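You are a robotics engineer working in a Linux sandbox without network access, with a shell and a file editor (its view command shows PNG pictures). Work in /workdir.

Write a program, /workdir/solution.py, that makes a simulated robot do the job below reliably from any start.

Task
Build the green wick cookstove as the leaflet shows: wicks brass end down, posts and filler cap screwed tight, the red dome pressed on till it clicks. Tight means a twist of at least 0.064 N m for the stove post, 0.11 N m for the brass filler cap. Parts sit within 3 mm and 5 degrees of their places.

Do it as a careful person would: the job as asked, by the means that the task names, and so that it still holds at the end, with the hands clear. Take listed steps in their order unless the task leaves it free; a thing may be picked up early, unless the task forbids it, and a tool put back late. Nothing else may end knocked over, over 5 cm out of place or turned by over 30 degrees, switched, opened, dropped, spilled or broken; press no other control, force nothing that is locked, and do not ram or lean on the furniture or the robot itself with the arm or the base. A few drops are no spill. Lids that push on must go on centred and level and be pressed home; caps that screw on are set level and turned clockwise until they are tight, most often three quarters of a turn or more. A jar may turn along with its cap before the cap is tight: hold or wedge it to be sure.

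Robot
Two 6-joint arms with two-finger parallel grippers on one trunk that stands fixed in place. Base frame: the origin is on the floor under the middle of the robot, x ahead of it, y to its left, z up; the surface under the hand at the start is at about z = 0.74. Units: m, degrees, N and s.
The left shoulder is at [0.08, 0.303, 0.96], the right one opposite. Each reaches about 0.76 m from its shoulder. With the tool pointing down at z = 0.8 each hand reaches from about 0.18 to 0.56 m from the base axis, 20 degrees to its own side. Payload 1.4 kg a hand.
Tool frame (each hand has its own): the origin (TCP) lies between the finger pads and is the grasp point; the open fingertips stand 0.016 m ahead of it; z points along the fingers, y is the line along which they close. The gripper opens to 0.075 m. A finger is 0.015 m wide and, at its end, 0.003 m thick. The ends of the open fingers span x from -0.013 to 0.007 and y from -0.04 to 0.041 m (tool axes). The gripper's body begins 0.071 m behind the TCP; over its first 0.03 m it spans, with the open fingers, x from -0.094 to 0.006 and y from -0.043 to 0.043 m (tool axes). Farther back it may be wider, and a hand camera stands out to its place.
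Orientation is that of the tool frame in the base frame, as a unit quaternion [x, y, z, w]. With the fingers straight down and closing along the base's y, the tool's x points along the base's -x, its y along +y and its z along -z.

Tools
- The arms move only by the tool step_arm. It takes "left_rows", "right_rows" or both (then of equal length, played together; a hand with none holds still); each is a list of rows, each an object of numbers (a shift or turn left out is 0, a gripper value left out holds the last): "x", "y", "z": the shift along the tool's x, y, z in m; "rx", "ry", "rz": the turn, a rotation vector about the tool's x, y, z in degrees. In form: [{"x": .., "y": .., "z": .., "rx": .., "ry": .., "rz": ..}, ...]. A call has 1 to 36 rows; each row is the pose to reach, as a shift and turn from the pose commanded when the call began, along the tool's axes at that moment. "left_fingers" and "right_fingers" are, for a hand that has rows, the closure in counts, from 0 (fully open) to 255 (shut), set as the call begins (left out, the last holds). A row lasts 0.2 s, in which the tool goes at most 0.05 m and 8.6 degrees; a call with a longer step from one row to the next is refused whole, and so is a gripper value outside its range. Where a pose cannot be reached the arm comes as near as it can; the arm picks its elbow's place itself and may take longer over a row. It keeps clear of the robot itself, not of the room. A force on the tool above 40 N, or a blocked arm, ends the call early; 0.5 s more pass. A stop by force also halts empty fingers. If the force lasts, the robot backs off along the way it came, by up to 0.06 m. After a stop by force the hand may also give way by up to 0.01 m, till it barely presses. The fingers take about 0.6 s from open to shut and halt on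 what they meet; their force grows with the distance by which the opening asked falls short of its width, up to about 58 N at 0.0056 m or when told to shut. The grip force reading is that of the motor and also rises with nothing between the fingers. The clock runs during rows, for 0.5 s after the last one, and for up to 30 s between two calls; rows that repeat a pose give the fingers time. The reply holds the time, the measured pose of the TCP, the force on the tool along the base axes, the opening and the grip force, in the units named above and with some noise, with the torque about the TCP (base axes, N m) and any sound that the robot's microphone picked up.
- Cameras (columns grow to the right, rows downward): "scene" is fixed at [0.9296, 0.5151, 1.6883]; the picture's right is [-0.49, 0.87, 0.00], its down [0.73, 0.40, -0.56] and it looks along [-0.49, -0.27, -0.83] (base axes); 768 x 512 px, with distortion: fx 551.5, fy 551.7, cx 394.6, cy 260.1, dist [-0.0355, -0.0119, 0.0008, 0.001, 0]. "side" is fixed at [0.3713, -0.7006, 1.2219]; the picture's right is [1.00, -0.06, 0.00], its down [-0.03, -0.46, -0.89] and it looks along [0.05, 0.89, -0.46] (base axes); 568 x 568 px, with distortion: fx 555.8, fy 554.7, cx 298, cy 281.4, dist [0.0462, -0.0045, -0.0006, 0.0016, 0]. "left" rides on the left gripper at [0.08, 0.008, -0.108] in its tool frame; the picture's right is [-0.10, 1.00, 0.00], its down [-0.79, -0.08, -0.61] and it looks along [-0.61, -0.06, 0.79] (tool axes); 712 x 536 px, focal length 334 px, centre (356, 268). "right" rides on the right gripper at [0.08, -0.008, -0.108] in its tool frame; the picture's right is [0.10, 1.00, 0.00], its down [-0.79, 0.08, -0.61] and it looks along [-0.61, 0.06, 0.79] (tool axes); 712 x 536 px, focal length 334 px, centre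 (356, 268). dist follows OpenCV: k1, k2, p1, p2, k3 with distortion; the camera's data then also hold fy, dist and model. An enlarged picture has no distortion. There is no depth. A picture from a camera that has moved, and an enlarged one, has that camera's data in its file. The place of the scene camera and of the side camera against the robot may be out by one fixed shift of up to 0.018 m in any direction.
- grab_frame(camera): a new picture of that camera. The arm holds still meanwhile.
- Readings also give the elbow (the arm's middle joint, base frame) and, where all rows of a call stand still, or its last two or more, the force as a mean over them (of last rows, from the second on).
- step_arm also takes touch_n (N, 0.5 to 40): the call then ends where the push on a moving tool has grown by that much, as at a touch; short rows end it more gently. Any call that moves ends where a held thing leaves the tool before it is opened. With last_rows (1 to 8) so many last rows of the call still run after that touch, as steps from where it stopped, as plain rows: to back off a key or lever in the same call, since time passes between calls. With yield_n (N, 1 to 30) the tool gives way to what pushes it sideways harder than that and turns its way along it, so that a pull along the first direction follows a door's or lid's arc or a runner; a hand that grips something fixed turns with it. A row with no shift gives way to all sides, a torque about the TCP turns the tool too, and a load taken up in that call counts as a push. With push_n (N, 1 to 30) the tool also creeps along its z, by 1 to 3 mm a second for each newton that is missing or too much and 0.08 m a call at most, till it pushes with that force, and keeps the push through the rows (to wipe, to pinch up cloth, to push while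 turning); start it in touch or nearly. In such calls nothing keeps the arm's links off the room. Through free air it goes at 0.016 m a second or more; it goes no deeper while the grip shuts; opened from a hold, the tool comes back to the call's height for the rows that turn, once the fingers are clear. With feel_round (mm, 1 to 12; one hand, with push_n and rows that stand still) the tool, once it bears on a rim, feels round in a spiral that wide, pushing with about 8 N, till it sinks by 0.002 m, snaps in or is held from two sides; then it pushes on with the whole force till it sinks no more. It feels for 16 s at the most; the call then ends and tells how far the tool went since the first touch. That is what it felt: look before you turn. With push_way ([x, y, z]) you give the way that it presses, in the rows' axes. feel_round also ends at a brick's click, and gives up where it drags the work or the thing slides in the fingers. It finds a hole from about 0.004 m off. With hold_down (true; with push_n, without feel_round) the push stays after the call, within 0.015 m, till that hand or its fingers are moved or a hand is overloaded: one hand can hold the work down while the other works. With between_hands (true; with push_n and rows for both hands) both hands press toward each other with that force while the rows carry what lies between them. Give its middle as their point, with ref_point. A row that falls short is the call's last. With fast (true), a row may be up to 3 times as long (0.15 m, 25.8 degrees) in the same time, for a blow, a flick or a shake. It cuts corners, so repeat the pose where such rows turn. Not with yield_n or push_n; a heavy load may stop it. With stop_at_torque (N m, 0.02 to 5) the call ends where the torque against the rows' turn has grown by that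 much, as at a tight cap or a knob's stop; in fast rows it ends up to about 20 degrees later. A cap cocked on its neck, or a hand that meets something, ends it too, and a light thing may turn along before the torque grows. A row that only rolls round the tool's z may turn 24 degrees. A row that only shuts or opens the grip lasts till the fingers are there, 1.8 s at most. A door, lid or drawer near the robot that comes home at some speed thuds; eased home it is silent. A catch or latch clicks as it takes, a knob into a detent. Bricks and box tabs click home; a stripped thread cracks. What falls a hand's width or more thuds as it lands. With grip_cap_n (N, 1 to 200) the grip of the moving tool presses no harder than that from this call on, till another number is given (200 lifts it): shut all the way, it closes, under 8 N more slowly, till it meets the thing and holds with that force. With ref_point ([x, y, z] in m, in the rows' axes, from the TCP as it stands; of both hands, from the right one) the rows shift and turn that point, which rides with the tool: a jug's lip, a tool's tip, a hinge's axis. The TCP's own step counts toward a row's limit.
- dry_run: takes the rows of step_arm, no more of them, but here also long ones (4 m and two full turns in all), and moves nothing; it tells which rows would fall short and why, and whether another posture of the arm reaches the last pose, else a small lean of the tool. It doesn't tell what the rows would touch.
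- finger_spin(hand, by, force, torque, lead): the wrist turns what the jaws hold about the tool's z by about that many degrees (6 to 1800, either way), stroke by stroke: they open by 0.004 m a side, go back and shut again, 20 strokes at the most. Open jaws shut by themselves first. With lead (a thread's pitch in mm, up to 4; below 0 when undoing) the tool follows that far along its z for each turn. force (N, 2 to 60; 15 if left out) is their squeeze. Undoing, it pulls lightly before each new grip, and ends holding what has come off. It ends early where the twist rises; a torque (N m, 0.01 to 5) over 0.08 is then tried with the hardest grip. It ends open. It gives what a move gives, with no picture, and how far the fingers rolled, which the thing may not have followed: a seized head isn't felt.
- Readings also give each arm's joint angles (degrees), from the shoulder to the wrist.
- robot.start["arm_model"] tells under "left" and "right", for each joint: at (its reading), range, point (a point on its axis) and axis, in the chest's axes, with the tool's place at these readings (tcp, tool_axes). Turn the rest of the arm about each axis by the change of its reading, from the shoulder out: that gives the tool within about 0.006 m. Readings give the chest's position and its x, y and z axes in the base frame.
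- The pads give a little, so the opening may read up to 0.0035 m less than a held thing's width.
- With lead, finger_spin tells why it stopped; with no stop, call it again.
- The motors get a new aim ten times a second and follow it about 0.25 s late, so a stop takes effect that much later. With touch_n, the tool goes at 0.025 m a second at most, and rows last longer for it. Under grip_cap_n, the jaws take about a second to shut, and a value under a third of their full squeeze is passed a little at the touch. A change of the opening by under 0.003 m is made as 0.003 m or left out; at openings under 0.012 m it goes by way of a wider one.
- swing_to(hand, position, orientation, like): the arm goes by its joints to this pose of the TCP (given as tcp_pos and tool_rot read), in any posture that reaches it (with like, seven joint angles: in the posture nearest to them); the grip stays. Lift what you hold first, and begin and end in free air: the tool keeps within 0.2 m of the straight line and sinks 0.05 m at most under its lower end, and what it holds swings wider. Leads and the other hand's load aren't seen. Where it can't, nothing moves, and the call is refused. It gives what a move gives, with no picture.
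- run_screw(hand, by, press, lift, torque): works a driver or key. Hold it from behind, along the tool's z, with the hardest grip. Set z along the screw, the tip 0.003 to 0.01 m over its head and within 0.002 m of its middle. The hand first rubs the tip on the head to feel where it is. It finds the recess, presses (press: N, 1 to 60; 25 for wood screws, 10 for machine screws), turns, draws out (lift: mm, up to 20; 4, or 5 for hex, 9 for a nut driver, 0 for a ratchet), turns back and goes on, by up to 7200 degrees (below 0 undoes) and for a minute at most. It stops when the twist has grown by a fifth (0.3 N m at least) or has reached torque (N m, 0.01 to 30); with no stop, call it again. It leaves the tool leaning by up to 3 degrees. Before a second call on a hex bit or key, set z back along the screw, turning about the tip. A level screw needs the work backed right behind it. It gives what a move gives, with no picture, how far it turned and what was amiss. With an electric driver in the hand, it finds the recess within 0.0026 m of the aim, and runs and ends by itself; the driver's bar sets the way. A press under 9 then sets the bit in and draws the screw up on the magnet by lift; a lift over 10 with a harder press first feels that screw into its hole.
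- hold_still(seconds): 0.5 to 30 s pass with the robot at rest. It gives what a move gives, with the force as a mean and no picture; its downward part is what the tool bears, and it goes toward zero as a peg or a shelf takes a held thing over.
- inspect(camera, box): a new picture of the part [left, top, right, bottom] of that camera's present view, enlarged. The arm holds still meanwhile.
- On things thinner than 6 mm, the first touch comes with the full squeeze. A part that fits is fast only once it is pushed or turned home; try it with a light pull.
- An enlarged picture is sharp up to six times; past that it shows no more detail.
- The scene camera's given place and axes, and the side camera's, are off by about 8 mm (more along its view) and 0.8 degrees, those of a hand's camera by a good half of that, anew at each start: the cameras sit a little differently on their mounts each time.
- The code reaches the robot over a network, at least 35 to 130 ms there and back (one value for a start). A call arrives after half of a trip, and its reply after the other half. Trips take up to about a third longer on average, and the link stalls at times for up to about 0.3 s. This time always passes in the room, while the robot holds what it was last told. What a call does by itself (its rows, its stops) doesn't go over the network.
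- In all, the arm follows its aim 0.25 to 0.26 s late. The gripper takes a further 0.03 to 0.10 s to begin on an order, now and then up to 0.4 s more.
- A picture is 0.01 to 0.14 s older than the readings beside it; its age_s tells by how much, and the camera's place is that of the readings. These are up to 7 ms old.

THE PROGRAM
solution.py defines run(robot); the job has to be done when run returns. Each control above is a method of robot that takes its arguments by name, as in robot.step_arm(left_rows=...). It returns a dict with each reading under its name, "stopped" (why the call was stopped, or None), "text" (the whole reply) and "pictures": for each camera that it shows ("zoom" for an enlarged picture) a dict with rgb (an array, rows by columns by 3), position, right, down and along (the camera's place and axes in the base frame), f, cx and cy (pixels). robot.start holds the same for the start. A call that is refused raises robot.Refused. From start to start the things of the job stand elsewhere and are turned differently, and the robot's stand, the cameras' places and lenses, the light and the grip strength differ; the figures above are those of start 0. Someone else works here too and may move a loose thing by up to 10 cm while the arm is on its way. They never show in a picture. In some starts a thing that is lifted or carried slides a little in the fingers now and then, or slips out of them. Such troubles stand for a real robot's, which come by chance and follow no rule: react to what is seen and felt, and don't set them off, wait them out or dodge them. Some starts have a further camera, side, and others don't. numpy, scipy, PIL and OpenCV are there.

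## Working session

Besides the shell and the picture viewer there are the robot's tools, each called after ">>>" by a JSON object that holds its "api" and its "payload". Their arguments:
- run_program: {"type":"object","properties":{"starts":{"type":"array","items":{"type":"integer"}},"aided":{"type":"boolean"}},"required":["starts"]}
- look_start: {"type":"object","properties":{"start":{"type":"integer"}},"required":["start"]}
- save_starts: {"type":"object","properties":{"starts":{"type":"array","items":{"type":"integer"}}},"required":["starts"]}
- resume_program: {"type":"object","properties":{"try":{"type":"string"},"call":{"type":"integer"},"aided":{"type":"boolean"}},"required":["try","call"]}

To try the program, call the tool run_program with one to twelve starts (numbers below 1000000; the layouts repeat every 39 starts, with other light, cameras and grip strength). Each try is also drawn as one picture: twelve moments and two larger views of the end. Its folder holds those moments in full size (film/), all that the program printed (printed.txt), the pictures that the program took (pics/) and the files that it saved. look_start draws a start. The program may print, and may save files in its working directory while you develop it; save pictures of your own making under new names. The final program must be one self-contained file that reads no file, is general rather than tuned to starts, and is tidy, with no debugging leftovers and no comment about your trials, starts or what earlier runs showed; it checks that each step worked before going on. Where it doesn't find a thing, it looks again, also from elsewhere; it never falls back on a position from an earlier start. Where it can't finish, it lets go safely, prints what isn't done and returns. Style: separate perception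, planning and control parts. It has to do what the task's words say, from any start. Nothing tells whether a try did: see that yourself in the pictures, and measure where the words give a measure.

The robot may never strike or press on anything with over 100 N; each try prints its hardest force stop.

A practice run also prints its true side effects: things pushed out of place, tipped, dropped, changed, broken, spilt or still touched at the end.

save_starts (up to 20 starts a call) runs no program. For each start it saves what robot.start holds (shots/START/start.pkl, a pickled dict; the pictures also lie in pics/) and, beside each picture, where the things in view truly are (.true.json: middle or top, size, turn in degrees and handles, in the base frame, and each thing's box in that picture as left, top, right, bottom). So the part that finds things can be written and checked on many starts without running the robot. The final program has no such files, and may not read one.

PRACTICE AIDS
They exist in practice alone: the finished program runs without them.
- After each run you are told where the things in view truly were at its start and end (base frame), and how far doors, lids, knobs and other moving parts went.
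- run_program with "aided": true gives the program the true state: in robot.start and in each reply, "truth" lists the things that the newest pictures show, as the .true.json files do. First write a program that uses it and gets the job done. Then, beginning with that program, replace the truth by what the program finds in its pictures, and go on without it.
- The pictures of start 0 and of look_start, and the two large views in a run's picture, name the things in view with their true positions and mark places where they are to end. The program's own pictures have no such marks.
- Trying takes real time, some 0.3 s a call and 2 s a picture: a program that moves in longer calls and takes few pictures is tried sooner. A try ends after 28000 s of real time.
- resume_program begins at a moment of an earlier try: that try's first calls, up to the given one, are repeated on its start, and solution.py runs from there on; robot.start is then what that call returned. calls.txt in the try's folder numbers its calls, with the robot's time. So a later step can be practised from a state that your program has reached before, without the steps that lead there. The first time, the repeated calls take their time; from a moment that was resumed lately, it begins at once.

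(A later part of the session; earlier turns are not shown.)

```bash
cd /workdir; cat build.py; cat src/head.py 2>/dev/null; cat src/kin.py src/shapes.py src/parts.py
```

```text
import sys,re,os
CORE=[n for n in 'head kin shapes parts vision belief finding room planning arm eyes work job'.split() if os.path.exists(f'src/{n}.py')]
def build(extra=(),core=CORE):
    imports=[]; body=[]; head=''
    for n in list(core)+list(extra):
        s=open(f'src/{n}.py').read()
        if n=='head': head=s; continue
        keep=[]
        for l in s.split('\n'):
            if re.match(r'from \w+ import \*',l): continue
            if re.match(r'(import |from \S+ import )',l):
                if l not in imports: imports.append(l)
                continue
            keep.append(l)
        body.append('\n'.join(keep).strip('\n'))
    imports.sort(key=lambda l:(l.startswith('from'),l))
    return head+'\n'.join(imports)+'\n\n\n'+'\n\n\n'.join(body)+'\n'
if __name__=='__main__':
    open('solution.py','w').write(build(sys.argv[1:])); os.system('python -m py_compile solution.py && wc -l solution.py')
import numpy as np
from scipy.spatial.transform import Rotation

UP = np.array([0.0, 0.0, 1.0])
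CAMERA, CAMERA_PITCH = np.array([0.0798, 0.0, -0.1077]), 37.73


def unit(v):
    v = np.asarray(v, float)
    return v / np.linalg.norm(v)


def rot(vector):
    """Rotation matrix of a rotation vector in radians."""
    x, y, z = vector
    angle = np.sqrt(x * x + y * y + z * z)
    k = np.array([[0.0, -z, y], [z, 0.0, -x], [-y, x, 0.0]])
    if angle < 1e-9:
        return np.eye(3) + k
    return np.eye(3) + np.sin(angle) / angle * k + (1 - np.cos(angle)) / angle ** 2 * (k @ k)


def rotvec(matrix):
    return Rotation.from_matrix(matrix).as_rotvec()


def rot_z(degrees):
    return rot([0, 0, np.radians(degrees)])


def pose(position=(0, 0, 0), axes=None):
    t = np.eye(4)
    t[:3, 3] = position
    if axes is not None:
        t[:3, :3] = axes
    return t


def inv(t):
    return pose(-t[:3, :3].T @ t[:3, 3], t[:3, :3].T)


def apply(t, points):
    return np.asarray(points, float) @ t[:3, :3].T + t[:3, 3]


def blend(a, b, share):
    return pose(a[:3, 3] + share * (b[:3, 3] - a[:3, 3]), a[:3, :3] @ rot(share * rotvec(a[:3, :3].T @ b[:3, :3])))


def raised(t, height):
    return pose(height * UP) @ t


def bearing(vector):
    return np.degrees(np.arctan2(vector[1], vector[0]))


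def wrap(degrees):
    return (degrees + 180.0) % 360.0 - 180.0


def tool_axes(heading, lean):
    """Jaws level, fingers leaning from straight down toward the compass heading (degrees)."""
    s, c = np.sin(np.radians(lean)), np.cos(np.radians(lean))
    return rot_z(heading) @ np.array([[-c, 0, s], [0, 1, 0], [-s, 0, -c]])


class Kinematics:
    """One arm. Angles in degrees: swing, shoulder, elbow, wrist pitch, wrist yaw, roll."""
    UPPER, FORE, FORE_SIDE, WRIST, HAND, CRANK, SHOULDER = 0.264, 0.245, 0.06, 0.074, 0.1663, 0.044, 0.02
    LOW = np.array([-148.0, -88.0, 2.0, -88.0, -88.0, -118.0])
    HIGH = np.array([148.0, 118.0, 175.0, 88.0, 88.0, 118.0])

    def __init__(self, side):
        self.sign = 1.0 if side == 'left' else -1.0
        self.base = np.array([0.06, 0.3 * self.sign, 0.96])

    def camera_mount(self):
        axes = rot_z(5.59 * self.sign) @ rot([0, -np.radians(CAMERA_PITCH), 0]) @ rot_z(90)
        return pose(CAMERA + (0, 0.0078 * self.sign, 0), axes)

    def from_readings(self, a):
        return np.array([-self.sign * a[0], a[1], a[3], a[4], self.sign * (a[5] - 90.0), self.sign * a[6]])

    def frames(self, q):
        """Points and axes of the six joints, and the tool's pose."""
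        q = np.radians(q)
        r = rot([0, 0, q[0]])
        points, axes = [self.base], [UP]
        p = self.base + r @ [self.SHOULDER, 0, 0]
        for angle, link in ((q[1], (0, 0, self.UPPER)), (q[2], (-self.FORE_SIDE, 0, self.FORE)), (q[3], (0, 0, self.WRIST))):
            points.append(p)
            axes.append(r[:, 1])
            r = r @ rot([0, angle, 0])
            p = p + r @ link
        points.append(p)
        axes.append(-r[:, 0])
        r = r @ rot([-q[4], 0, 0])
        points.append(p)
        axes.append(-r[:, 2])
        r = r @ rot([0, 0, -q[5]])
        return np.array(points), np.array(axes), pose(p + r @ [self.CRANK, 0, self.HAND], r)

    def forward(self, q):
        return self.frames(q)[2]

    def inverse(self, t):
        """Joint angles for a tool pose, and the slack left in the arm's stretch (m, below 0: out of reach)."""
        r = t[:3, :3]
        w = t[:3, 3] - r @ [self.CRANK, 0, self.HAND] - self.base
        swing = np.arctan2(w[1], w[0])
        r = rot([0, 0, -swing]) @ r
        yaw = np.arcsin(np.clip(r[1, 2], -1, 1))
        pitch = np.arctan2(r[0, 2], r[2, 2]) % (2 * np.pi)
        rest = (rot([0, pitch, 0]) @ rot([-yaw, 0, 0])).T @ r
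        roll = -np.arctan2(rest[1, 0], rest[0, 0])
        out = np.hypot(w[0], w[1]) - self.SHOULDER - self.WRIST * np.sin(pitch)
        high = w[2] - self.WRIST * np.cos(pitch)
        fore, span = np.hypot(self.FORE, self.FORE_SIDE), np.hypot(out, high)
        bend = np.arccos(np.clip((span ** 2 - self.UPPER ** 2 - fore ** 2) / (2 * self.UPPER * fore), -1, 1))
        shoulder = np.arctan2(out, high) - np.arctan2(fore * np.sin(bend), self.UPPER + fore * np.cos(bend))
        elbow = bend + np.arctan2(self.FORE_SIDE, self.FORE)
        return np.degrees([swing, shoulder, elbow, pitch - shoulder - elbow, yaw, roll]), self.UPPER + fore - span
from kin import *
from scipy.spatial import ConvexHull
from copy import copy

MM = 1e-3

# How the colour (r, g, b) steps when going from outside a thing's outline into it.
ANY, DARK, GREEN, WHITE, BRASS, RED = ((0, 0, 0), (-1, -1, -1), (-1, 1, 0), (0, 0, 1), (1, 0.3, -1.3), (1, -1, 0))


class Edges:
    """Points on edges, with the edge's direction, the way out of the thing, a weight and a colour step."""
    FIELDS = ('point', 'along', 'out', 'weight', 'step')

    def __init__(self, point, along, out, weight, step):
        n = len(point)
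        self.point = np.reshape(point, (n, 3))
        self.along, self.out, self.step = (np.broadcast_to(np.asarray(v, float), (n, 3)) for v in (along, out, step))
        self.weight = np.broadcast_to(np.asarray(weight, float), (n,))

    def __getitem__(self, keep):
        return Edges(*(getattr(self, f)[keep] for f in self.FIELDS))

    def __len__(self):
        return len(self.point)

    def moved(self, t):
        r = t[:3, :3].T
        return Edges(apply(t, self.point), self.along @ r, self.out @ r, self.weight, self.step)

    @classmethod
    def join(cls, many):
        many = list(many) or [Edges(np.zeros((0, 3)), UP, UP, 0, ANY)]
        return cls(*(np.concatenate([getattr(e, f) for e in many]) for f in cls.FIELDS))


def line_edges(a, b, out, weight, step, gap):
    n = int(np.linalg.norm(b - a) / gap)
    share = ((np.arange(n) + 0.5) / max(n, 1))[:, None]
    return Edges(a + share * (b - a), unit(b - a), out, weight, step)


class Lathe:
    """A solid turned about an upright axis. The profile holds (radius, height, weight of that edge) in mm and
    runs with the solid on its left. A weight below 0 counts only where the edge is part of the outline."""

    def __init__(self, profile, step=ANY, at=(0, 0), sides=1.0, solid=True):
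        profile = np.array(profile, float)
        self.rz, self.weight = profile[:, :2] * MM, profile[:, 2]
        self.at, self.step, self.sides, self.solid = np.array([at[0], at[1], 0.0]) * MM, np.array(step, float), sides, solid
        run = np.diff(self.rz, axis=0)
        self.normal = np.c_[run[:, 1], -run[:, 0]] / np.linalg.norm(run, axis=1)[:, None]
        self.level = np.sum(self.normal * self.rz[:-1], axis=1)

    def shifted(self, shift):
        other = copy(self)
        other.at = self.at + np.asarray(shift) * MM
        return other

    def edges(self, eye, gap):
        e = eye - self.at
        found = []
        for i, ((r, z), weight) in enumerate(zip(self.rz, self.weight)):
            if weight == 0 or r == 0:
                continue
            n = int(np.clip(2 * np.pi * r / gap, 10, 160))
            a = (np.arange(n) + 0.5) * 2 * np.pi / n
            radial = np.c_[np.cos(a), np.sin(a), np.zeros(n)]
            pair = [(i - 1) % len(self.normal), i % len(self.normal)]
            facing = [self.normal[k, 0] * (radial @ e) + self.normal[k, 1] * e[2] > self.level[k] for k in pair]
            outline = facing[0] != facing[1]
            out = self.normal[pair].sum(axis=0)
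            ring = Edges(self.at + r * radial + z * UP, radial[:, [1, 0, 2]] * [-1, 1, 0], out[0] * radial + out[1] * UP,
                         abs(weight), outline[:, None] * self.step)
            found.append(ring[outline | (facing[0] & (weight > 0))])
        for k, (nr, nz) in enumerate(self.normal):
            cosine = (self.level[k] - nz * e[2]) / (nr * np.hypot(e[0], e[1]) + 1e-12)
            if self.sides and nr > 0.5 and abs(cosine) < 1:
                for a in np.arctan2(e[1], e[0]) + np.arccos(cosine) * np.array([-1, 1]):
                    radial = np.array([np.cos(a), np.sin(a), 0.0])
                    ends = [self.at + r * radial + z * UP for r, z in self.rz[k:k + 2]]
                    found.append(line_edges(*ends, nr * radial + nz * UP, self.sides, self.step, gap))
        return found

    def hides(self, eye, points):
        hidden = np.zeros(len(points), bool)
        if not self.solid:
            return hidden
        p = points - self.at
        d = eye - points
        d = d / np.linalg.norm(d, axis=1)[:, None]
        aa, bb, cc = d[:, 0] ** 2 + d[:, 1] ** 2, p[:, 0] * d[:, 0] + p[:, 1] * d[:, 1], p[:, 0] ** 2 + p[:, 1] ** 2
        near = np.flatnonzero(cc - np.minimum(bb, 0) ** 2 / (aa + 1e-12) < (self.rz[:, 0].max() + 1e-6) ** 2)
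        if len(near) == 0:
            return hidden
        aa, bb, cc, pz, dz = (v[near, None] for v in (aa, bb, cc, p[:, 2], d[:, 2]))
        nr, nz = self.normal.T
        k0, k1 = self.level - nz * pz, nz * dz
        a, b, c = nr ** 2 * aa - k1 ** 2, nr ** 2 * bb + k0 * k1, nr ** 2 * cc - k0 ** 2
        spread = np.where(nr == 0, 0.0, b * b - a * c)
        run = np.diff(self.rz, axis=0)
        for sign in (-1, 1):
            t = (-b + sign * np.sqrt(np.abs(spread))) / (a + 1e-18)
            dr, dh = np.sqrt(np.abs(aa * t * t + 2 * bb * t + cc)) - self.rz[:-1, 0], pz + t * dz - self.rz[:-1, 1]
            share = (dr * run[:, 0] + dh * run[:, 1]) / np.sum(run ** 2, axis=1)
            hit = (spread >= 0) & (t > 0.7 * MM) & (share >= 0) & (share <= 1) & (np.abs(dr * nr + dh * nz) < 1e-5)
            hidden[near] |= hit.any(axis=1)
        return hidden


class Spot(Lathe):
    """A flat round patch, such as the mouth of a hole, whose colour steps all round."""

    def __init__(self, radius, height, step, at=(0, 0), weight=1.0):
        super().__init__([(radius, height - 0.1, 0), (radius, height, weight), (0, height, 0)], step, at, 0, False)

    def edges(self, eye, gap):
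        return [Edges(e.point, e.along, (e.point - self.at) * [1, 1, 0], e.weight, self.step) for e in super().edges(eye, gap)]


class Hull:
    """A convex solid given by its corners in mm."""

    def __init__(self, corners, step=ANY, weight=1.0, crease=0.0):
        self.corners = np.array(corners, float) * MM
        self.step, self.weight, self.crease = np.array(step, float), weight, crease
        hull = ConvexHull(self.corners)
        self.planes = hull.equations
        self.lines = [(np.intersect1d(hull.simplices[i], hull.simplices[k]), i, k)
                      for i, around in enumerate(hull.neighbors) for k in around
                      if i < k and self.planes[i, :3] @ self.planes[k, :3] < 0.9999]

    def edges(self, eye, gap):
        facing = self.planes[:, :3] @ eye + self.planes[:, 3] > 0
        found = []
        for ends, i, k in self.lines:
            outline = facing[i] != facing[k]
            weight = self.weight if outline else self.crease * facing[i]
            if weight:
                found.append(line_edges(*self.corners[ends], self.planes[i, :3] + self.planes[k, :3], weight, self.step * outline, gap))
        return found

    def hides(self, eye, points):
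        d = eye - points
        rate = d / np.linalg.norm(d, axis=1)[:, None] @ self.planes[:, :3].T
        t = -(points @ self.planes[:, :3].T + self.planes[:, 3]) / np.where(rate == 0, 1e-12, rate)
        enter, leave = np.where(rate < 0, t, 0).max(axis=1), np.where(rate >= 0, t, np.inf).min(axis=1)
        return (leave > enter + 0.7 * MM) & (enter < np.linalg.norm(d, axis=1))


class Wire:
    """A chain of straight outline edges (corners in mm) that hides nothing."""

    def __init__(self, corners, out, step):
        self.corners, self.out, self.step = np.array(corners, float) * MM, np.array(out, float), step

    def edges(self, eye, gap):
        return [line_edges(a, b, self.out, 1.0, self.step, gap / 2) for a, b in zip(self.corners, self.corners[1:])]

    def hides(self, eye, points):
        return np.zeros(len(points), bool)


def box(x, y, z, turn=0.0, **style):
    return Hull([rot_z(turn) @ [a, b, c] for a in x for b in y for c in z], **style)


def polar(radius, degrees):
    return radius * np.array([np.cos(np.radians(degrees)), np.sin(np.radians(degrees))])


def hidden_by(bodies, eye, points):
    """Which points lie behind any of the bodies, each given as (solids, pose)."""
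    hidden = np.zeros(len(points), bool)
    for solids, t in bodies:
        back = inv(t)
        e, p = apply(back, eye), apply(back, points)
        for solid in solids:
            hidden |= solid.hides(e, p)
    return hidden
from shapes import *
from functools import cached_property, lru_cache

TABLE = 0.74
TUBES = [polar(36.76, 22.5 + 45 * k) for k in range(8)]
STUDS = [polar(87.9, a) for a in (-30, 90, 210)]
FINS = (30, 150, 270)
PEG, NECK = polar(92.5, 30), polar(92.5, -90)
WICK_HOLES = [(36.0 * x, 40.0 * y) for y in (-0.5, 0.5) for x in (-1.5, -0.5, 0.5, 1.5)]
POST_HOLES = [(46.0 * x, 0.0) for x in (-1, 0, 1)]


def bulk(radius, low, high, at=(0, 0), bore=-1e3, half=(0, 0), turn=0.0):
    """An upright room-taker in mm: a rounded box, a rod or a tube."""
    return np.r_[np.array([at[0], at[1], half[0], half[1], bore, radius, low, high]) * MM, np.radians(turn)]


class Model:
    """How a thing looks and what room it takes. Its origin is the middle of its foot."""

    def __init__(self, name, body, bulks, details=()):
        self.name, self.body, self.details, self.bulks = name, body, list(details), np.array(bulks)
        self.solids = self.body + self.details
        self.height = self.bulks[:, 7].max()
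        self.radius = np.max(np.hypot(*self.bulks[:, :2].T) + np.hypot(*self.bulks[:, 2:4].T) + self.bulks[:, 5])
        self.middle = UP * self.height / 2


def tank_model():
    body = [Lathe([(0, 0, 0), (112.1, 0, -0.3), (114.1, 6.8, -0.5), (114.1, 9.4, -0.5), (112.2, 9.5, 0), (112.2, 47.6, -1),
                   (108.6, 54.7, -1), (99.4, 56.3, -1), (0, 56.3, 0)], GREEN),
            Lathe([(0, 91.4, 0), (64, 91.4, 1), (64, 100.9, 1), (60.7, 100.9, 1), (60.7, 95, 0.5), (25.8, 95, 0.3),
                   (25.8, 98.7, 0.3), (21.8, 104, 1), (0, 104, 0)]),
            Lathe([(0, 56, 0), (42, 56, 0), (42, 91.4, 0), (0, 91.4, 0)], sides=0)]
    details = [Lathe([(0, 55.3, 0), (5.85, 55.3, 1), (5.85, 63.3, -1), (4.85, 64.3, -1), (0, 64.3, 0)], WHITE, PEG),
               Lathe([(0, 55.3, 0), (10.2, 55.3, 0.5), (10.2, 66.5, -1), (9.5, 67.2, -1), (0, 67.2, 0)], BRASS, NECK),
               Spot(8.2, 67.2, (-1, 0, 1), NECK),
               Hull([rot_z(135) @ [r, *(polar(13.4, a) + (0, 74.6))] for r in (121, 130.8) for a in range(0, 360, 30)], DARK, 0.7)]
    for at in TUBES:
        details += [Lathe([(0, 95, 0), (5.96, 95, 0.7), (5.96, 100.9, 1), (0, 100.9, 0)], BRASS, at), Spot(3.9, 100.9, DARK, at)]
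    details += [Lathe([(0, 55.3, 0), (2.45, 55.3, 1), (2.45, 66, -1), (1.45, 67, -1), (0, 67, 0)], WHITE, at) for at in STUDS]
    bulks = [bulk(113, 0, 56), bulk(43, 56, 95), bulk(64, 91, 101), bulk(24, 95, 104), bulk(6, 56, 64.5, PEG), bulk(10.2, 56, 67.2, NECK),
             bulk(3, 71, 78, polar(85, 135), half=(40, 0), turn=135), bulk(5, 61, 88, polar(126, 135), half=(0, 9), turn=135)]
    return Model('tank', body, bulks + [bulk(2.5, 56, 67, at) for at in STUDS], details)


def block_model(name, width, height, holes, bore):
    return Model(name, [box((-75, 75), (-width / 2, width / 2), (0, height), crease=1.0)] + [Spot(bore, height, ANY, at, 0.5) for at in holes],
                 [bulk(0, 0, height, half=(75, width / 2))])


def tube_model(name, radius, height, step=ANY):
    bore = radius - 0.5
    return Model(name, [Lathe([(bore, 0, 1), (radius, 0, 1), (radius, height, 1), (bore, height, 1), (bore, 0, 1)], step)],
                 [bulk(radius + 0.4, 0, height, bore=bore - 0.4)])


def ring_model():
    body = [Lathe([(66, 0, 0.5), (105, 0, 0.5), (105, 3, 1), (66, 3, 1), (66, 0, 0.5)], DARK)]
    fin = [(40, 3), (102, 3), (102, 22), (99, 25), (80, 25), (40, 12)]
    details = [Spot(4.2, 3, (1, 1, 1), at) for at in STUDS] + [Hull([rot_z(a) @ [r, y, z] for r, z in fin for y in (-2, 2)], DARK) for a in FINS]
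    return Model('pot ring', body, [bulk(105, 0, 3, bore=66)] + [bulk(2, 3, 25, polar(71, a), half=(29, 0), turn=a) for a in FINS], details)


TANK = tank_model()
RING = ring_model()
WICK_BLOCK = block_model('wick block', 84, 35.8, WICK_HOLES, 4.45)
POST_BLOCK = block_model('post block', 62, 35, POST_HOLES, 7.8)
WICK = Model('wick', [Lathe([(0, 0, 0), (2.6, 0, -1), (3.66, 2, -1), (3.66, 39.7, 0.5), (0, 39.7, 0)], BRASS),
                      Lathe([(0, 39.7, 0), (3.9, 39.7, 0), (3.9, 67.7, -1), (3.07, 70, 1), (0, 70, 0)], WHITE)], [bulk(4, 0, 70)])
POST = Model('post', [Lathe([(0, 0, 0), (7, 0, 1), (7, 142, 1), (0, 142, 0)], DARK),
                      Lathe([(0, 142, 0), (3.5, 142, 0.5), (3.5, 151.5, -1), (1.5, 156, 1), (0, 156, 0)])], [bulk(7, 0, 142), bulk(3.5, 142, 156)])
INNER = tube_model('inner sleeve', 28.7, 65)
OUTER = tube_model('outer sleeve', 46.2, 80)
SHIELD = tube_model('heat shield', 59.4, 95, GREEN)
SPREADER = Model('flame spreader', [Lathe([(0, 8, 0), (31, 8, 1), (31, 9.5, 1), (6.9, 9.5, 0.5), (6.9, 25.9, 1), (4.9, 28, 1), (0, 28, 0)])],
                 [bulk(31, 0, 9.5), bulk(7, 9.5, 28)])
CAP = Model('filler cap', [Lathe([(0, 0, 0), (12.5, 0, 1), (12.5, 14, -1), (11.5, 15, 1), (0, 15, 0)], BRASS)], [bulk(12.5, 0, 15)])
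DOME = Model('red dome', [Lathe([(0, 0, 0), (9, 0, 1), (9, 12, -1), (6.5, 17.5, -1), (3, 19.6, -1), (0, 20, 0)], RED)], [bulk(9, 0, 20)])
STOCK = {WICK_BLOCK: (WICK, WICK_HOLES), POST_BLOCK: (POST, POST_HOLES)}
HOLE_FLOOR = 8.0


def stock_solids(model):
    """The parts that stand in a full block."""
    part, holes = STOCK.get(model, (None, ()))
    return [solid.shifted((*at, HOLE_FLOOR)) for at in holes for solid in part.solids]


@lru_cache(maxsize=None)
def hand_solids(width):
    """Generous bodies of the gripper's parts, in the tool's axes, for an opening in whole mm."""
    solids = [box((-94, 6), (-50, 50), (-101, -66))]
    knee = [(8, -1, -13), (8, 8, -13), (-28, -1, -13), (-28, 5, -13)]
    for corners in ([(8, -1, 18), (8, 3, 18), (-7, -1, 18), (-7, 3, 18)], [(8, -1, -66), (8, 34, -66), (-80, -1, -66), (-80, 20, -66)]):
        solids += [Hull([(x, side * (y + width / 2), z) for x, y, z in corners + knee]) for side in (1, -1)]
    return solids


def finger_outlines(width):
    lines = [([(7, 1.38, 15), (7, 6.56, -13.3), (7, 15.6, -35)], (0, 1, 0)),
             ([(6, 0, 16), (-5.25, 0, 16), (-15.3, 0, 6), (-35.7, 0, -25)], (0, -1, 0)),
             ([(7, 0.2, 13.2), (7, 2, 13.2)], (0, 0, 1))]
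    return [Wire([(x, side * (y + width / MM / 2), z) for x, y, z in corners], np.multiply(out, (1, side, 1)), DARK)
            for corners, out in lines for side in (1, -1)]
```

```bash
cd /workdir; cat src/vision.py src/belief.py src/finding.py
```

```text
from shapes import *
import cv2
from scipy.linalg import block_diag


class Picture:
    """A picture without distortion, and the camera's place as the robot gave it."""

    def __init__(self, data):
        rgb = np.asarray(data['rgb'])
        self.f, self.centre = data['f'], np.array([data['cx'], data['cy']], float)
        if 'dist' in data:
            k = np.array([[self.f, 0, data['cx'] - 0.5], [0, data.get('fy', self.f), data['cy'] - 0.5], [0, 0, 1]])
            square = k.copy()
            square[1, 1] = self.f
            rgb = cv2.undistort(rgb, k, np.array(data['dist'], float), None, square)
        self.rgb = rgb
        self.size = np.array(rgb.shape[1::-1])
        self.smooth = cv2.GaussianBlur(rgb.astype(np.float32), (0, 0), 0.6)
        u, _, v = np.linalg.svd(np.array([data['right'], data['down'], data['along']]).T)
        self.given = pose(data['position'], u @ v)

    def pixels(self, points):
        """Where points, given in the camera's axes, show."""
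        return points[..., :2] / np.maximum(points[..., 2:], 1e-3) * self.f + self.centre

    def rays(self, pixels):
        xy = (np.asarray(pixels, float) - self.centre) / self.f
        return np.concatenate([xy, np.ones(xy.shape[:-1] + (1,))], axis=-1)

    def inside(self, pixels, margin=3):
        return np.all((pixels > margin) & (pixels < self.size - margin), axis=-1)

    def sample(self, pixels, image=None):
        image = self.smooth if image is None else image
        flat = (pixels - 0.5).astype(np.float32).reshape(-1, 2)
        padded = np.concatenate([flat, np.zeros((-len(flat) % 512 + 512, 2), np.float32)]).reshape(-1, 512, 2)
        values = cv2.remap(image, padded, None, cv2.INTER_LINEAR, borderMode=cv2.BORDER_REPLICATE)
        return values.reshape((-1,) + image.shape[2:])[:len(flat)].reshape(pixels.shape[:-1] + image.shape[2:])

    def normals(self, edges):
        """The edges' normals in the picture, pointing out of the thing."""
        at = self.pixels(edges.point)
        along, out = (self.pixels(edges.point + 1e-4 * v) - at for v in (edges.along, edges.out))
        normal = along[:, ::-1] * [1, -1] / (np.linalg.norm(along, axis=1)[:, None] + 1e-12)
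        return normal * np.where(np.sum(normal * out, axis=1) < 0, -1, 1)[:, None]

    def contrast(self, edges, reach):
        """How strongly the picture steps at each whole pixel along each edge's normal."""
        at, normal = self.pixels(edges.point), self.normals(edges)
        spots = at[:, None] + np.arange(-reach - 2, reach + 3)[None, :, None] * normal[:, None]
        along = (normal[:, ::-1] * [1, -1])[:, None]
        colour = sum(self.sample(spots + k * along) for k in (-1.2, 0, 1.2)) / 3
        inward = (colour[:, :-2] - colour[:, 2:]) / 2
        grey = inward.mean(axis=2, keepdims=True)
        size = np.sqrt(np.sum(grey ** 2 + 4 * (inward - grey) ** 2, axis=2) / 3)
        wrong_way = np.sum(inward * edges.step[:, None], axis=2) < 0
        return size * np.where(wrong_way, 0.25, 1.0) * self.inside(spots[:, 1:-1], 2)


def visible_edges(picture, solids, t, others=(), gap=6.0):
    """The edges of a thing at pose t (camera's axes) that nothing hides, in the camera's axes."""
    eye = inv(t)[:3, 3]
    edges = Edges.join(e for s in solids for e in s.edges(eye, gap * np.linalg.norm(eye) / picture.f)).moved(t)
    edges = edges[(edges.point[:, 2] > 0.02) & picture.inside(picture.pixels(edges.point))]
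    return edges[~hidden_by([(solids, t)] + list(others), np.zeros(3), edges.point)]


def nudge(t, step):
    """The pose shifted and turned along its own axes."""
    return t @ pose(step[:3], rot(step[3:]))


def offset(a, b):
    """The step that nudges pose a to pose b."""
    d = inv(a) @ b
    return np.r_[d[:3, 3], rotvec(d[:3, :3])]


def spread(shift, turn):
    """Covariance of a pose from standard deviations in mm and degrees."""
    return np.diag(np.r_[np.broadcast_to(shift, 3) * MM, np.radians(np.broadcast_to(turn, 3))] ** 2)


def carry(t):
    """Matrix that turns a step of the frame t into the same step of the frame that t is given in."""
    r, (x, y, z) = t[:3, :3], t[:3, 3]
    return np.block([[r, np.array([[0, -z, y], [z, 0, -x], [-y, x, 0]]) @ r], [np.zeros((3, 3)), r]])


def edge_rates(picture, edges, normal, t):
    """How many pixels each edge point moves along its normal for each unit of a step of the pose t."""
    p = edges.point
    push = np.c_[normal, -np.sum(normal * p[:, :2], axis=1) / p[:, 2]] * (picture.f / p[:, 2:])
    return np.c_[push @ t[:3, :3], np.cross(p - t[:3, 3], push) @ t[:3, :3]]


def edge_candidates(picture, edges, reach, count=4):
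    """The offsets of the strongest steps along each normal, and how much each is to be believed."""
    c = picture.contrast(edges, reach)
    before, mid, after = c[:, :-2], c[:, 1:-1], c[:, 2:]
    peak = np.where((mid >= before) & (mid > after) & (mid > 1.5), mid, 0)
    best = np.argsort(-peak, axis=1)[:, :count]
    place = np.arange(-reach, reach + 1) + 0.5 * (before - after) / np.minimum(before - 2 * mid + after, -1e-6)
    strength = np.take_along_axis(peak, best, 1)
    return np.where(strength > 0, np.take_along_axis(place, best, 1), 0), strength ** 2 / (strength ** 2 + 5.0 ** 2)


class Fit:
    """A thing's pose in the camera's axes, what the picture alone tells of it, and how well the edges agree (0 to 1)."""

    def __init__(self, t, information=np.zeros((6, 6)), pull=np.zeros(6), score=0.0, count=0):
        self.pose, self.information, self.pull, self.score, self.count = t, information, pull, score, count


def refine(picture, solids, start, covariance, others=(), blur=(4.0, 2.5, 1.5, 1.0, 0.7), prior=None):
    """Pulls a model's edges onto the picture's, trusting ever nearer edges only. All outlines may show a little too wide."""
    t, prior = start, start if prior is None else prior
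    widening = 0.2 + 0.05 * MM * picture.f / np.linalg.norm(start[:3, 3])
    belief = block_diag(np.linalg.inv(covariance), widening ** -2)
    for width in blur:
        edges = visible_edges(picture, solids, t, others)
        if len(edges) < 8:
            return Fit(start)
        place, trust = edge_candidates(picture, edges, int(np.ceil(2.5 * width)) + 1)
        rates = np.c_[edge_rates(picture, edges, picture.normals(edges), t), np.ones(len(edges))]
        share = edges.weight / (0.8 * width) ** 2 * min(1.0, 120.0 / len(edges))
        step, away = np.zeros(7), np.r_[offset(prior, t), 0]
        for _ in range(6):
            miss = place - (rates @ step)[:, None]
            near = trust * np.exp(-0.5 * (miss / width) ** 2)
            weight = near / (near.sum(axis=1, keepdims=True) + 0.15) * share[:, None]
            normal = rates.T @ (rates * weight.sum(axis=1)[:, None])
            step = np.linalg.solve(normal + belief, rates.T @ np.sum(weight * place, axis=1) - belief @ away)
        t = nudge(t, step[:6])
    score = np.average((trust * np.exp(-0.5 * (miss / 1.2) ** 2)).max(axis=1), weights=edges.weight)
    information = normal[:6, :6] - np.outer(normal[6, :6], normal[6, :6]) / (normal[6, 6] + belief[6, 6])
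    return Fit(t, information, (belief @ (away + step))[:6], score, len(edges))


def step_size(picture, spots, normal, step, stride, image=None):
    """How clearly (0 to 1) the picture steps across these spots."""
    inward = picture.sample(spots - stride * normal, image) - picture.sample(spots + stride * normal, image)
    grey = inward.mean(axis=-1, keepdims=True)
    size = np.sqrt(np.sum(grey ** 2 + 4 * (inward - grey) ** 2, axis=-1) / 3)
    size *= np.where(np.sum(inward * step, axis=-1) < 0, 0.2, 1.0) * picture.inside(spots)
    return size / (size + 15)


def slide(picture, edges, t, reach, keep=2):
    """The poses, swung about the camera by up to reach pixels, at which the model's edges lie best on the picture's."""
    edges = edges[::len(edges) // 250 + 1]
    stride = max(1.5, reach / 24)
    grid = np.arange(-reach, reach + 0.1, stride)
    shifts = np.stack(np.meshgrid(grid, grid), axis=-1)
    at = picture.pixels(edges.point)
    soft = cv2.GaussianBlur(picture.smooth, (0, 0), 0.7 * stride)
    total = (step_size(picture, at + shifts[:, :, None], picture.normals(edges), edges.step, stride, soft) @ edges.weight).astype(np.float32)
    peaks = np.argwhere(total == cv2.dilate(total, np.ones((5, 5))))
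    peaks = peaks[np.argsort(-total[tuple(peaks.T)])[:keep]]
    middle = at.mean(axis=0)
    return [pose(axes=rot(np.cross(unit(picture.rays(middle)), unit(picture.rays(middle + shifts[tuple(p)]))))) @ t for p in peaks]


def match(picture, solids, t, covariance, others=()):
    """The best fit of a model that is expected at pose t, give or take the covariance."""
    edges = visible_edges(picture, solids, t, others)
    if len(edges) < 8:
        return Fit(t)
    rates = edge_rates(picture, edges, picture.normals(edges), t)
    doubt = np.percentile(np.sqrt(np.sum(rates @ covariance * rates, axis=1)), 80)
    starts = [t] if doubt < 1.5 else slide(picture, edges, t, min(3 * doubt + 3, 140))
    widest = np.clip(doubt / 2, 2.5, 9.0)
    blur = np.geomspace(widest, 0.7, int(np.log(widest / 0.7) / 0.42) + 1)
    return max((refine(picture, solids, start, 2 * covariance, others, blur, t) for start in starts), key=lambda fit: fit.score)


def best_turns(picture, details, t, turns, others=()):
    """The turns of a thing about its axis, best first, by how well its details lie on the picture's edges."""
    def clarity(turn):
        edges = visible_edges(picture, details, t @ pose(axes=rot_z(turn)), others, gap=3.0)
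        return np.sum(edges.weight * (step_size(picture, picture.pixels(edges.point), picture.normals(edges), edges.step, 1.8) - 0.3))
    return sorted(turns, key=clarity, reverse=True)
from vision import *
from scipy.linalg import block_diag


class Frame:
    """A pose that rides on a parent frame, or stands in the base frame."""

    def __init__(self, local, parent=None):
        self.local, self.parent, self.slot = local, parent, None

    @property
    def pose(self):
        return self.local if self.parent is None else self.parent.pose @ self.local

    def twists(self, size):
        """How the frame moves in the base frame with each of the unknowns."""
        twists = np.zeros((6, size)) if self.parent is None else self.parent.twists(size)
        twists[:, self.slot] += carry(self.pose)
        return twists

    def correct(self, step):
        self.local = nudge(self.local, step)


class Thing(Frame):
    def __init__(self, model, local, parent=None):
        super().__init__(local, parent)
        self.model = model


class Tool:
    """An arm's tool frame. The joints read wrong by a lasting error and by one that changes as they turn (degrees)."""
    LASTING = np.array([0.6, 0.6, 0.6, 2.5, 2.5, 2.5])
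    PASSING = np.array([0.08, 0.12, 0.15, 0.2, 0.15, 0.15])
    MEMORY = np.array([0.5, 25.0, 30.0, 30.0, 10.0, 10.0])

    def __init__(self, kin, q):
        self.kin, self.q, self.lasting, self.passing, self.slot = kin, q, np.zeros(6), np.zeros(6), None

    @property
    def error(self):
        return self.lasting + self.passing

    @property
    def pose(self):
        return self.kin.forward(self.q + self.error)

    def twists(self, size):
        points, axes, _ = self.kin.frames(self.q + self.error)
        twists = np.zeros((6, size))
        twists[:, self.slot] = np.tile(np.radians(np.c_[np.cross(points, axes), axes].T), 2)
        return twists

    def correct(self, step):
        self.lasting, self.passing = self.lasting + step[:6], self.passing + step[6:]


class Belief:
    """A Kalman filter over the arms' errors, the cameras' mounts and the poses of all things, standing or held."""

    def __init__(self):
        self.frames, self.covariance = [], np.zeros((0, 0))

    def enrol(self, frame, covariance):
        size = len(self.covariance)
        frame.slot = slice(size, size + len(covariance))
        self.frames.append(frame)
        self.covariance = block_diag(self.covariance, covariance)
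        return frame

    def rates(self, frame, against):
        """How the frame's pose against another frame (None: the base) changes with the unknowns, in its own axes."""
        size = len(self.covariance)
        return carry(inv(frame.pose)) @ (frame.twists(size) - (0 if against is None else against.twists(size)))

    def relative(self, frame, against):
        """The frame's pose in the axes of another, and its covariance."""
        rates = self.rates(frame, against)
        return inv(against.pose) @ frame.pose, rates @ self.covariance @ rates.T

    def sight(self, camera, frame, fit, floor):
        """Takes in a picture's fit, trusting it no further than the covariance floor."""
        temper = np.linalg.inv(np.eye(6) + fit.information @ floor)
        information, pull = temper @ fit.information, temper @ fit.pull
        total = np.zeros(len(self.covariance))
        for _ in range(3):
            rates = self.rates(frame, camera)
            miss = offset(fit.pose, inv(camera.pose) @ frame.pose) - rates @ total
            gain = self.covariance @ rates.T @ np.linalg.inv(np.eye(6) + information @ rates @ self.covariance @ rates.T)
            step = gain @ (pull - information @ miss) - total
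            total += step
            for f in self.frames:
                f.correct(step[f.slot])
        self.covariance -= gain @ information @ rates @ self.covariance
        self.covariance = (self.covariance + self.covariance.T) / 2

    def moved(self, tool, q):
        """The arm's joints have turned to these readings."""
        kept = np.exp(-np.abs(q - tool.q) / tool.MEMORY)
        slot = slice(tool.slot.start + 6, tool.slot.stop)
        self.covariance[slot] *= kept[:, None]
        self.covariance[:, slot] *= kept
        self.covariance[slot, slot] += np.diag(tool.PASSING ** 2 * (1 - kept ** 2))
        tool.q, tool.passing = q, tool.passing * kept

    def loosen(self, frame, covariance):
        """The frame may have moved by that much."""
        self.covariance[frame.slot, frame.slot] += covariance

    def attach(self, frame, parent):
        """The frame stays where it is and rides on that parent from now on."""
        rates = self.rates(frame, parent)
        self.covariance[frame.slot] = rates @ self.covariance
        self.covariance[:, frame.slot] = self.covariance @ rates.T
        frame.local, frame.parent = frame.pose if parent is None else inv(parent.pose) @ frame.pose, parent

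    def reset(self, frame, local, parent, covariance):
        """Forgets all that was known of the frame."""
        self.covariance[frame.slot] = 0
        self.covariance[:, frame.slot] = 0
        self.loosen(frame, covariance)
        frame.local, frame.parent = local, parent
from belief import *
from parts import *

CELL = 2 * MM


def ramp(value, low, high):
    return np.clip((value - low) / (high - low), 0, 1)


def circle(radius, count=48):
    """Points round a circle (mm), each with the direction of its normal (degrees)."""
    return [(*polar(radius, a), a) for a in np.arange(count) * 360 / count]


def rectangle(length, width):
    return ([(x, side * width / 2, 90) for x in np.linspace(-0.45, 0.45, 14) * length for side in (-1, 1)]
            + [(side * length / 2, y, 0) for y in np.linspace(-0.4, 0.4, 8) * width for side in (-1, 1)])


# Colours go by brightness, redness and blueness against the table's, all as logarithms.
COLOURS = {'green': lambda l, r, b: ramp(-r, 0.2, 0.4),
           'red': lambda l, r, b: ramp(r, 0.35, 0.6) * ramp(b, -0.1, 0.05),
           'brass': lambda l, r, b: ramp(-b, 0.1, 0.4) * ramp(r, -0.25, -0.1),
           'wood': lambda l, r, b: ramp(r, 0.07, 0.17) * ramp(-b, -0.1, 0.0),
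           'black': lambda l, r, b: ramp(b - l, 0.3, 0.8) * ramp(r, -0.4, -0.25),
           'steel': lambda l, r, b: ramp(b, 0.03, 0.15) * ramp(r, -0.35, -0.22) * ramp(l, -0.8, -0.5),
           'dull': lambda l, r, b: ramp(-l, 0.0, 0.35) * ramp(r, -0.3, -0.15) * ramp(-b, -0.25, -0.15),
           'table': lambda l, r, b: ramp(-np.hypot(r, b), -0.16, -0.08) * ramp(-abs(l), -0.7, -0.4)}


class Mark:
    """What gives a thing away from above: a level outline at some height (mm), its colour inside and the table round it."""

    def __init__(self, height, outline, colour, inside, around, turns=(0,)):
        self.height, self.colour, self.turns = height * MM, colour, turns
        self.outline, self.inside, self.around = (np.array(points, float) for points in (outline, inside, around))


MARKS = {TANK: Mark(52, circle(111), 'green', circle(100), circle(135)),
         SHIELD: Mark(95, circle(59.4), 'green', circle(55), circle(72)),
         OUTER: Mark(80, circle(46.2), 'dull', circle(41), circle(58)),
         INNER: Mark(65, circle(28.7), 'dull', circle(24), circle(40)),
         SPREADER: Mark(9.5, circle(31), 'steel', circle(23), circle(40)),
         CAP: Mark(13, circle(12.5, 24), 'brass', circle(9, 12), circle(24, 24)),
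         DOME: Mark(10, circle(9, 24), 'red', circle(4, 8), circle(22, 24)),
         RING: Mark(3, circle(105) + circle(66, 32), 'black', circle(75) + circle(97), circle(118) + circle(40)),
         WICK_BLOCK: Mark(35.8, rectangle(150, 84), 'wood', rectangle(134, 68), rectangle(180, 114), range(0, 180, 4)),
         POST_BLOCK: Mark(35, rectangle(150, 62), 'wood', rectangle(134, 46), rectangle(180, 92), range(0, 180, 4))}


class View:
    """A picture with the camera's pose in the base frame and the bodies, in the camera's axes, that ride in front of it."""

    def __init__(self, picture, camera, screens=(), frame=None):
        self.picture, self.camera, self.screens, self.frame = picture, camera, list(screens), frame
        self.mask = np.ones(picture.rgb.shape[:2], np.float32)
        for solids, t in self.screens:
            for corners in (apply(t, s.corners) for s in solids):
                cv2.fillConvexPoly(self.mask, cv2.convexHull(np.clip(picture.pixels(corners), -3e4, 3e4).astype(np.int32)), 0.0)

    def look_down(self, xs, ys, height):
        """The picture laid onto a level plane, and where it shows that plane."""
        x, y = np.meshgrid(xs, ys)
        points = apply(inv(self.camera), np.stack([x, y, np.full_like(x, TABLE + height)], axis=-1))
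        pixels = self.picture.pixels(points)
        seen = self.picture.inside(pixels) * (points[..., 2] > 0.03) * self.picture.sample(pixels, self.mask)
        return self.picture.sample(pixels), seen.astype(np.float32)

    @cached_property
    def table_colour(self):
        image, seen = self.look_down(np.arange(0.3, 0.85, 0.005), np.arange(-0.45, 0.7, 0.005), 0)
        logs = np.log(image[seen > 0.5] + 8)
        hue = np.c_[logs[:, 0] - logs[:, 1], logs[:, 2] - logs[:, 1]]
        weight = (hue[:, 0] > -0.05) * (hue[:, 0] < 0.35) * (hue[:, 1] < -0.12) * ramp(logs[:, 1], 4.0, 4.5) + 1e-6
        middle = np.array([0.12, -0.3])
        for width in (0.15, 0.08, 0.05, 0.04):
            near = weight * np.exp(-0.5 * np.sum((hue - middle) ** 2, axis=1) / width ** 2) + 1e-12
            middle = near @ hue / near.sum()
        return near @ logs / near.sum()

    def colour(self, name, rgb):
        logs = np.log(rgb + 8) - self.table_colour
        return COLOURS[name](logs.mean(axis=-1), logs[..., 0] - logs[..., 1], logs[..., 2] - logs[..., 1]).astype(np.float32)


def propose(view, mark, low, high, keep=5):
    """The likeliest places (likeness, pose) of a thing standing on the table between the corners low and high."""
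    pad = int(np.abs(mark.around[:, :2]).max() * 1.45 * MM / CELL)
    xs, ys = (np.arange(a - pad * CELL, b + pad * CELL, CELL) for a, b in zip(low, high))
    image, seen = view.look_down(xs, ys, mark.height)
    logs = np.log(image + 12)
    slope_x, slope_y = (cv2.Sobel(logs, cv2.CV_32F, *order, scale=1 / 8) for order in ((1, 0), (0, 1)))
    steps = []
    for a in np.radians(np.arange(0, 180, 15)):
        across, along = (np.linalg.norm(u * slope_x + v * slope_y, axis=2) for u, v in ((np.cos(a), np.sin(a)), (-np.sin(a), np.cos(a))))
        size = np.maximum(across - along, 0).astype(np.float32)
        steps.append(cv2.dilate(size / (size + 0.06) * seen, np.ones((3, 3))) + 0.25 * (1 - seen))
    inside, around = (view.colour(name, image) * seen + 0.3 * (1 - seen) for name in (mark.colour, 'table'))

    def gather(points, turn, layer):
        cells = np.round(points[:, :2] @ rot_z(turn)[:2, :2].T * MM / CELL).astype(int) + pad
        return sum(layer(normal + turn)[j:j + len(ys) - 2 * pad, i:i + len(xs) - 2 * pad] for (i, j), normal in zip(cells, points[:, 2])) / len(points)

    best, best_turn = 0, 0
    for turn in mark.turns:
        likeness = (gather(mark.outline, turn, lambda a: steps[round(a / 15) % 12]) * (0.15 + gather(mark.inside, turn, lambda a: inside))
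                    * (0.15 + np.minimum(gather(mark.around, turn, lambda a: around), 0.55)))
        best, best_turn = np.maximum(best, likeness), np.where(likeness > best, turn, best_turn)
    peaks = np.argwhere(best == cv2.dilate(best, np.ones((13, 13))))
    peaks = peaks[np.argsort(-best[tuple(peaks.T)])[:keep]]
    return [(best[j, i], pose([xs[i + pad], ys[j + pad], TABLE], rot_z(best_turn[j, i]))) for j, i in peaks]
```

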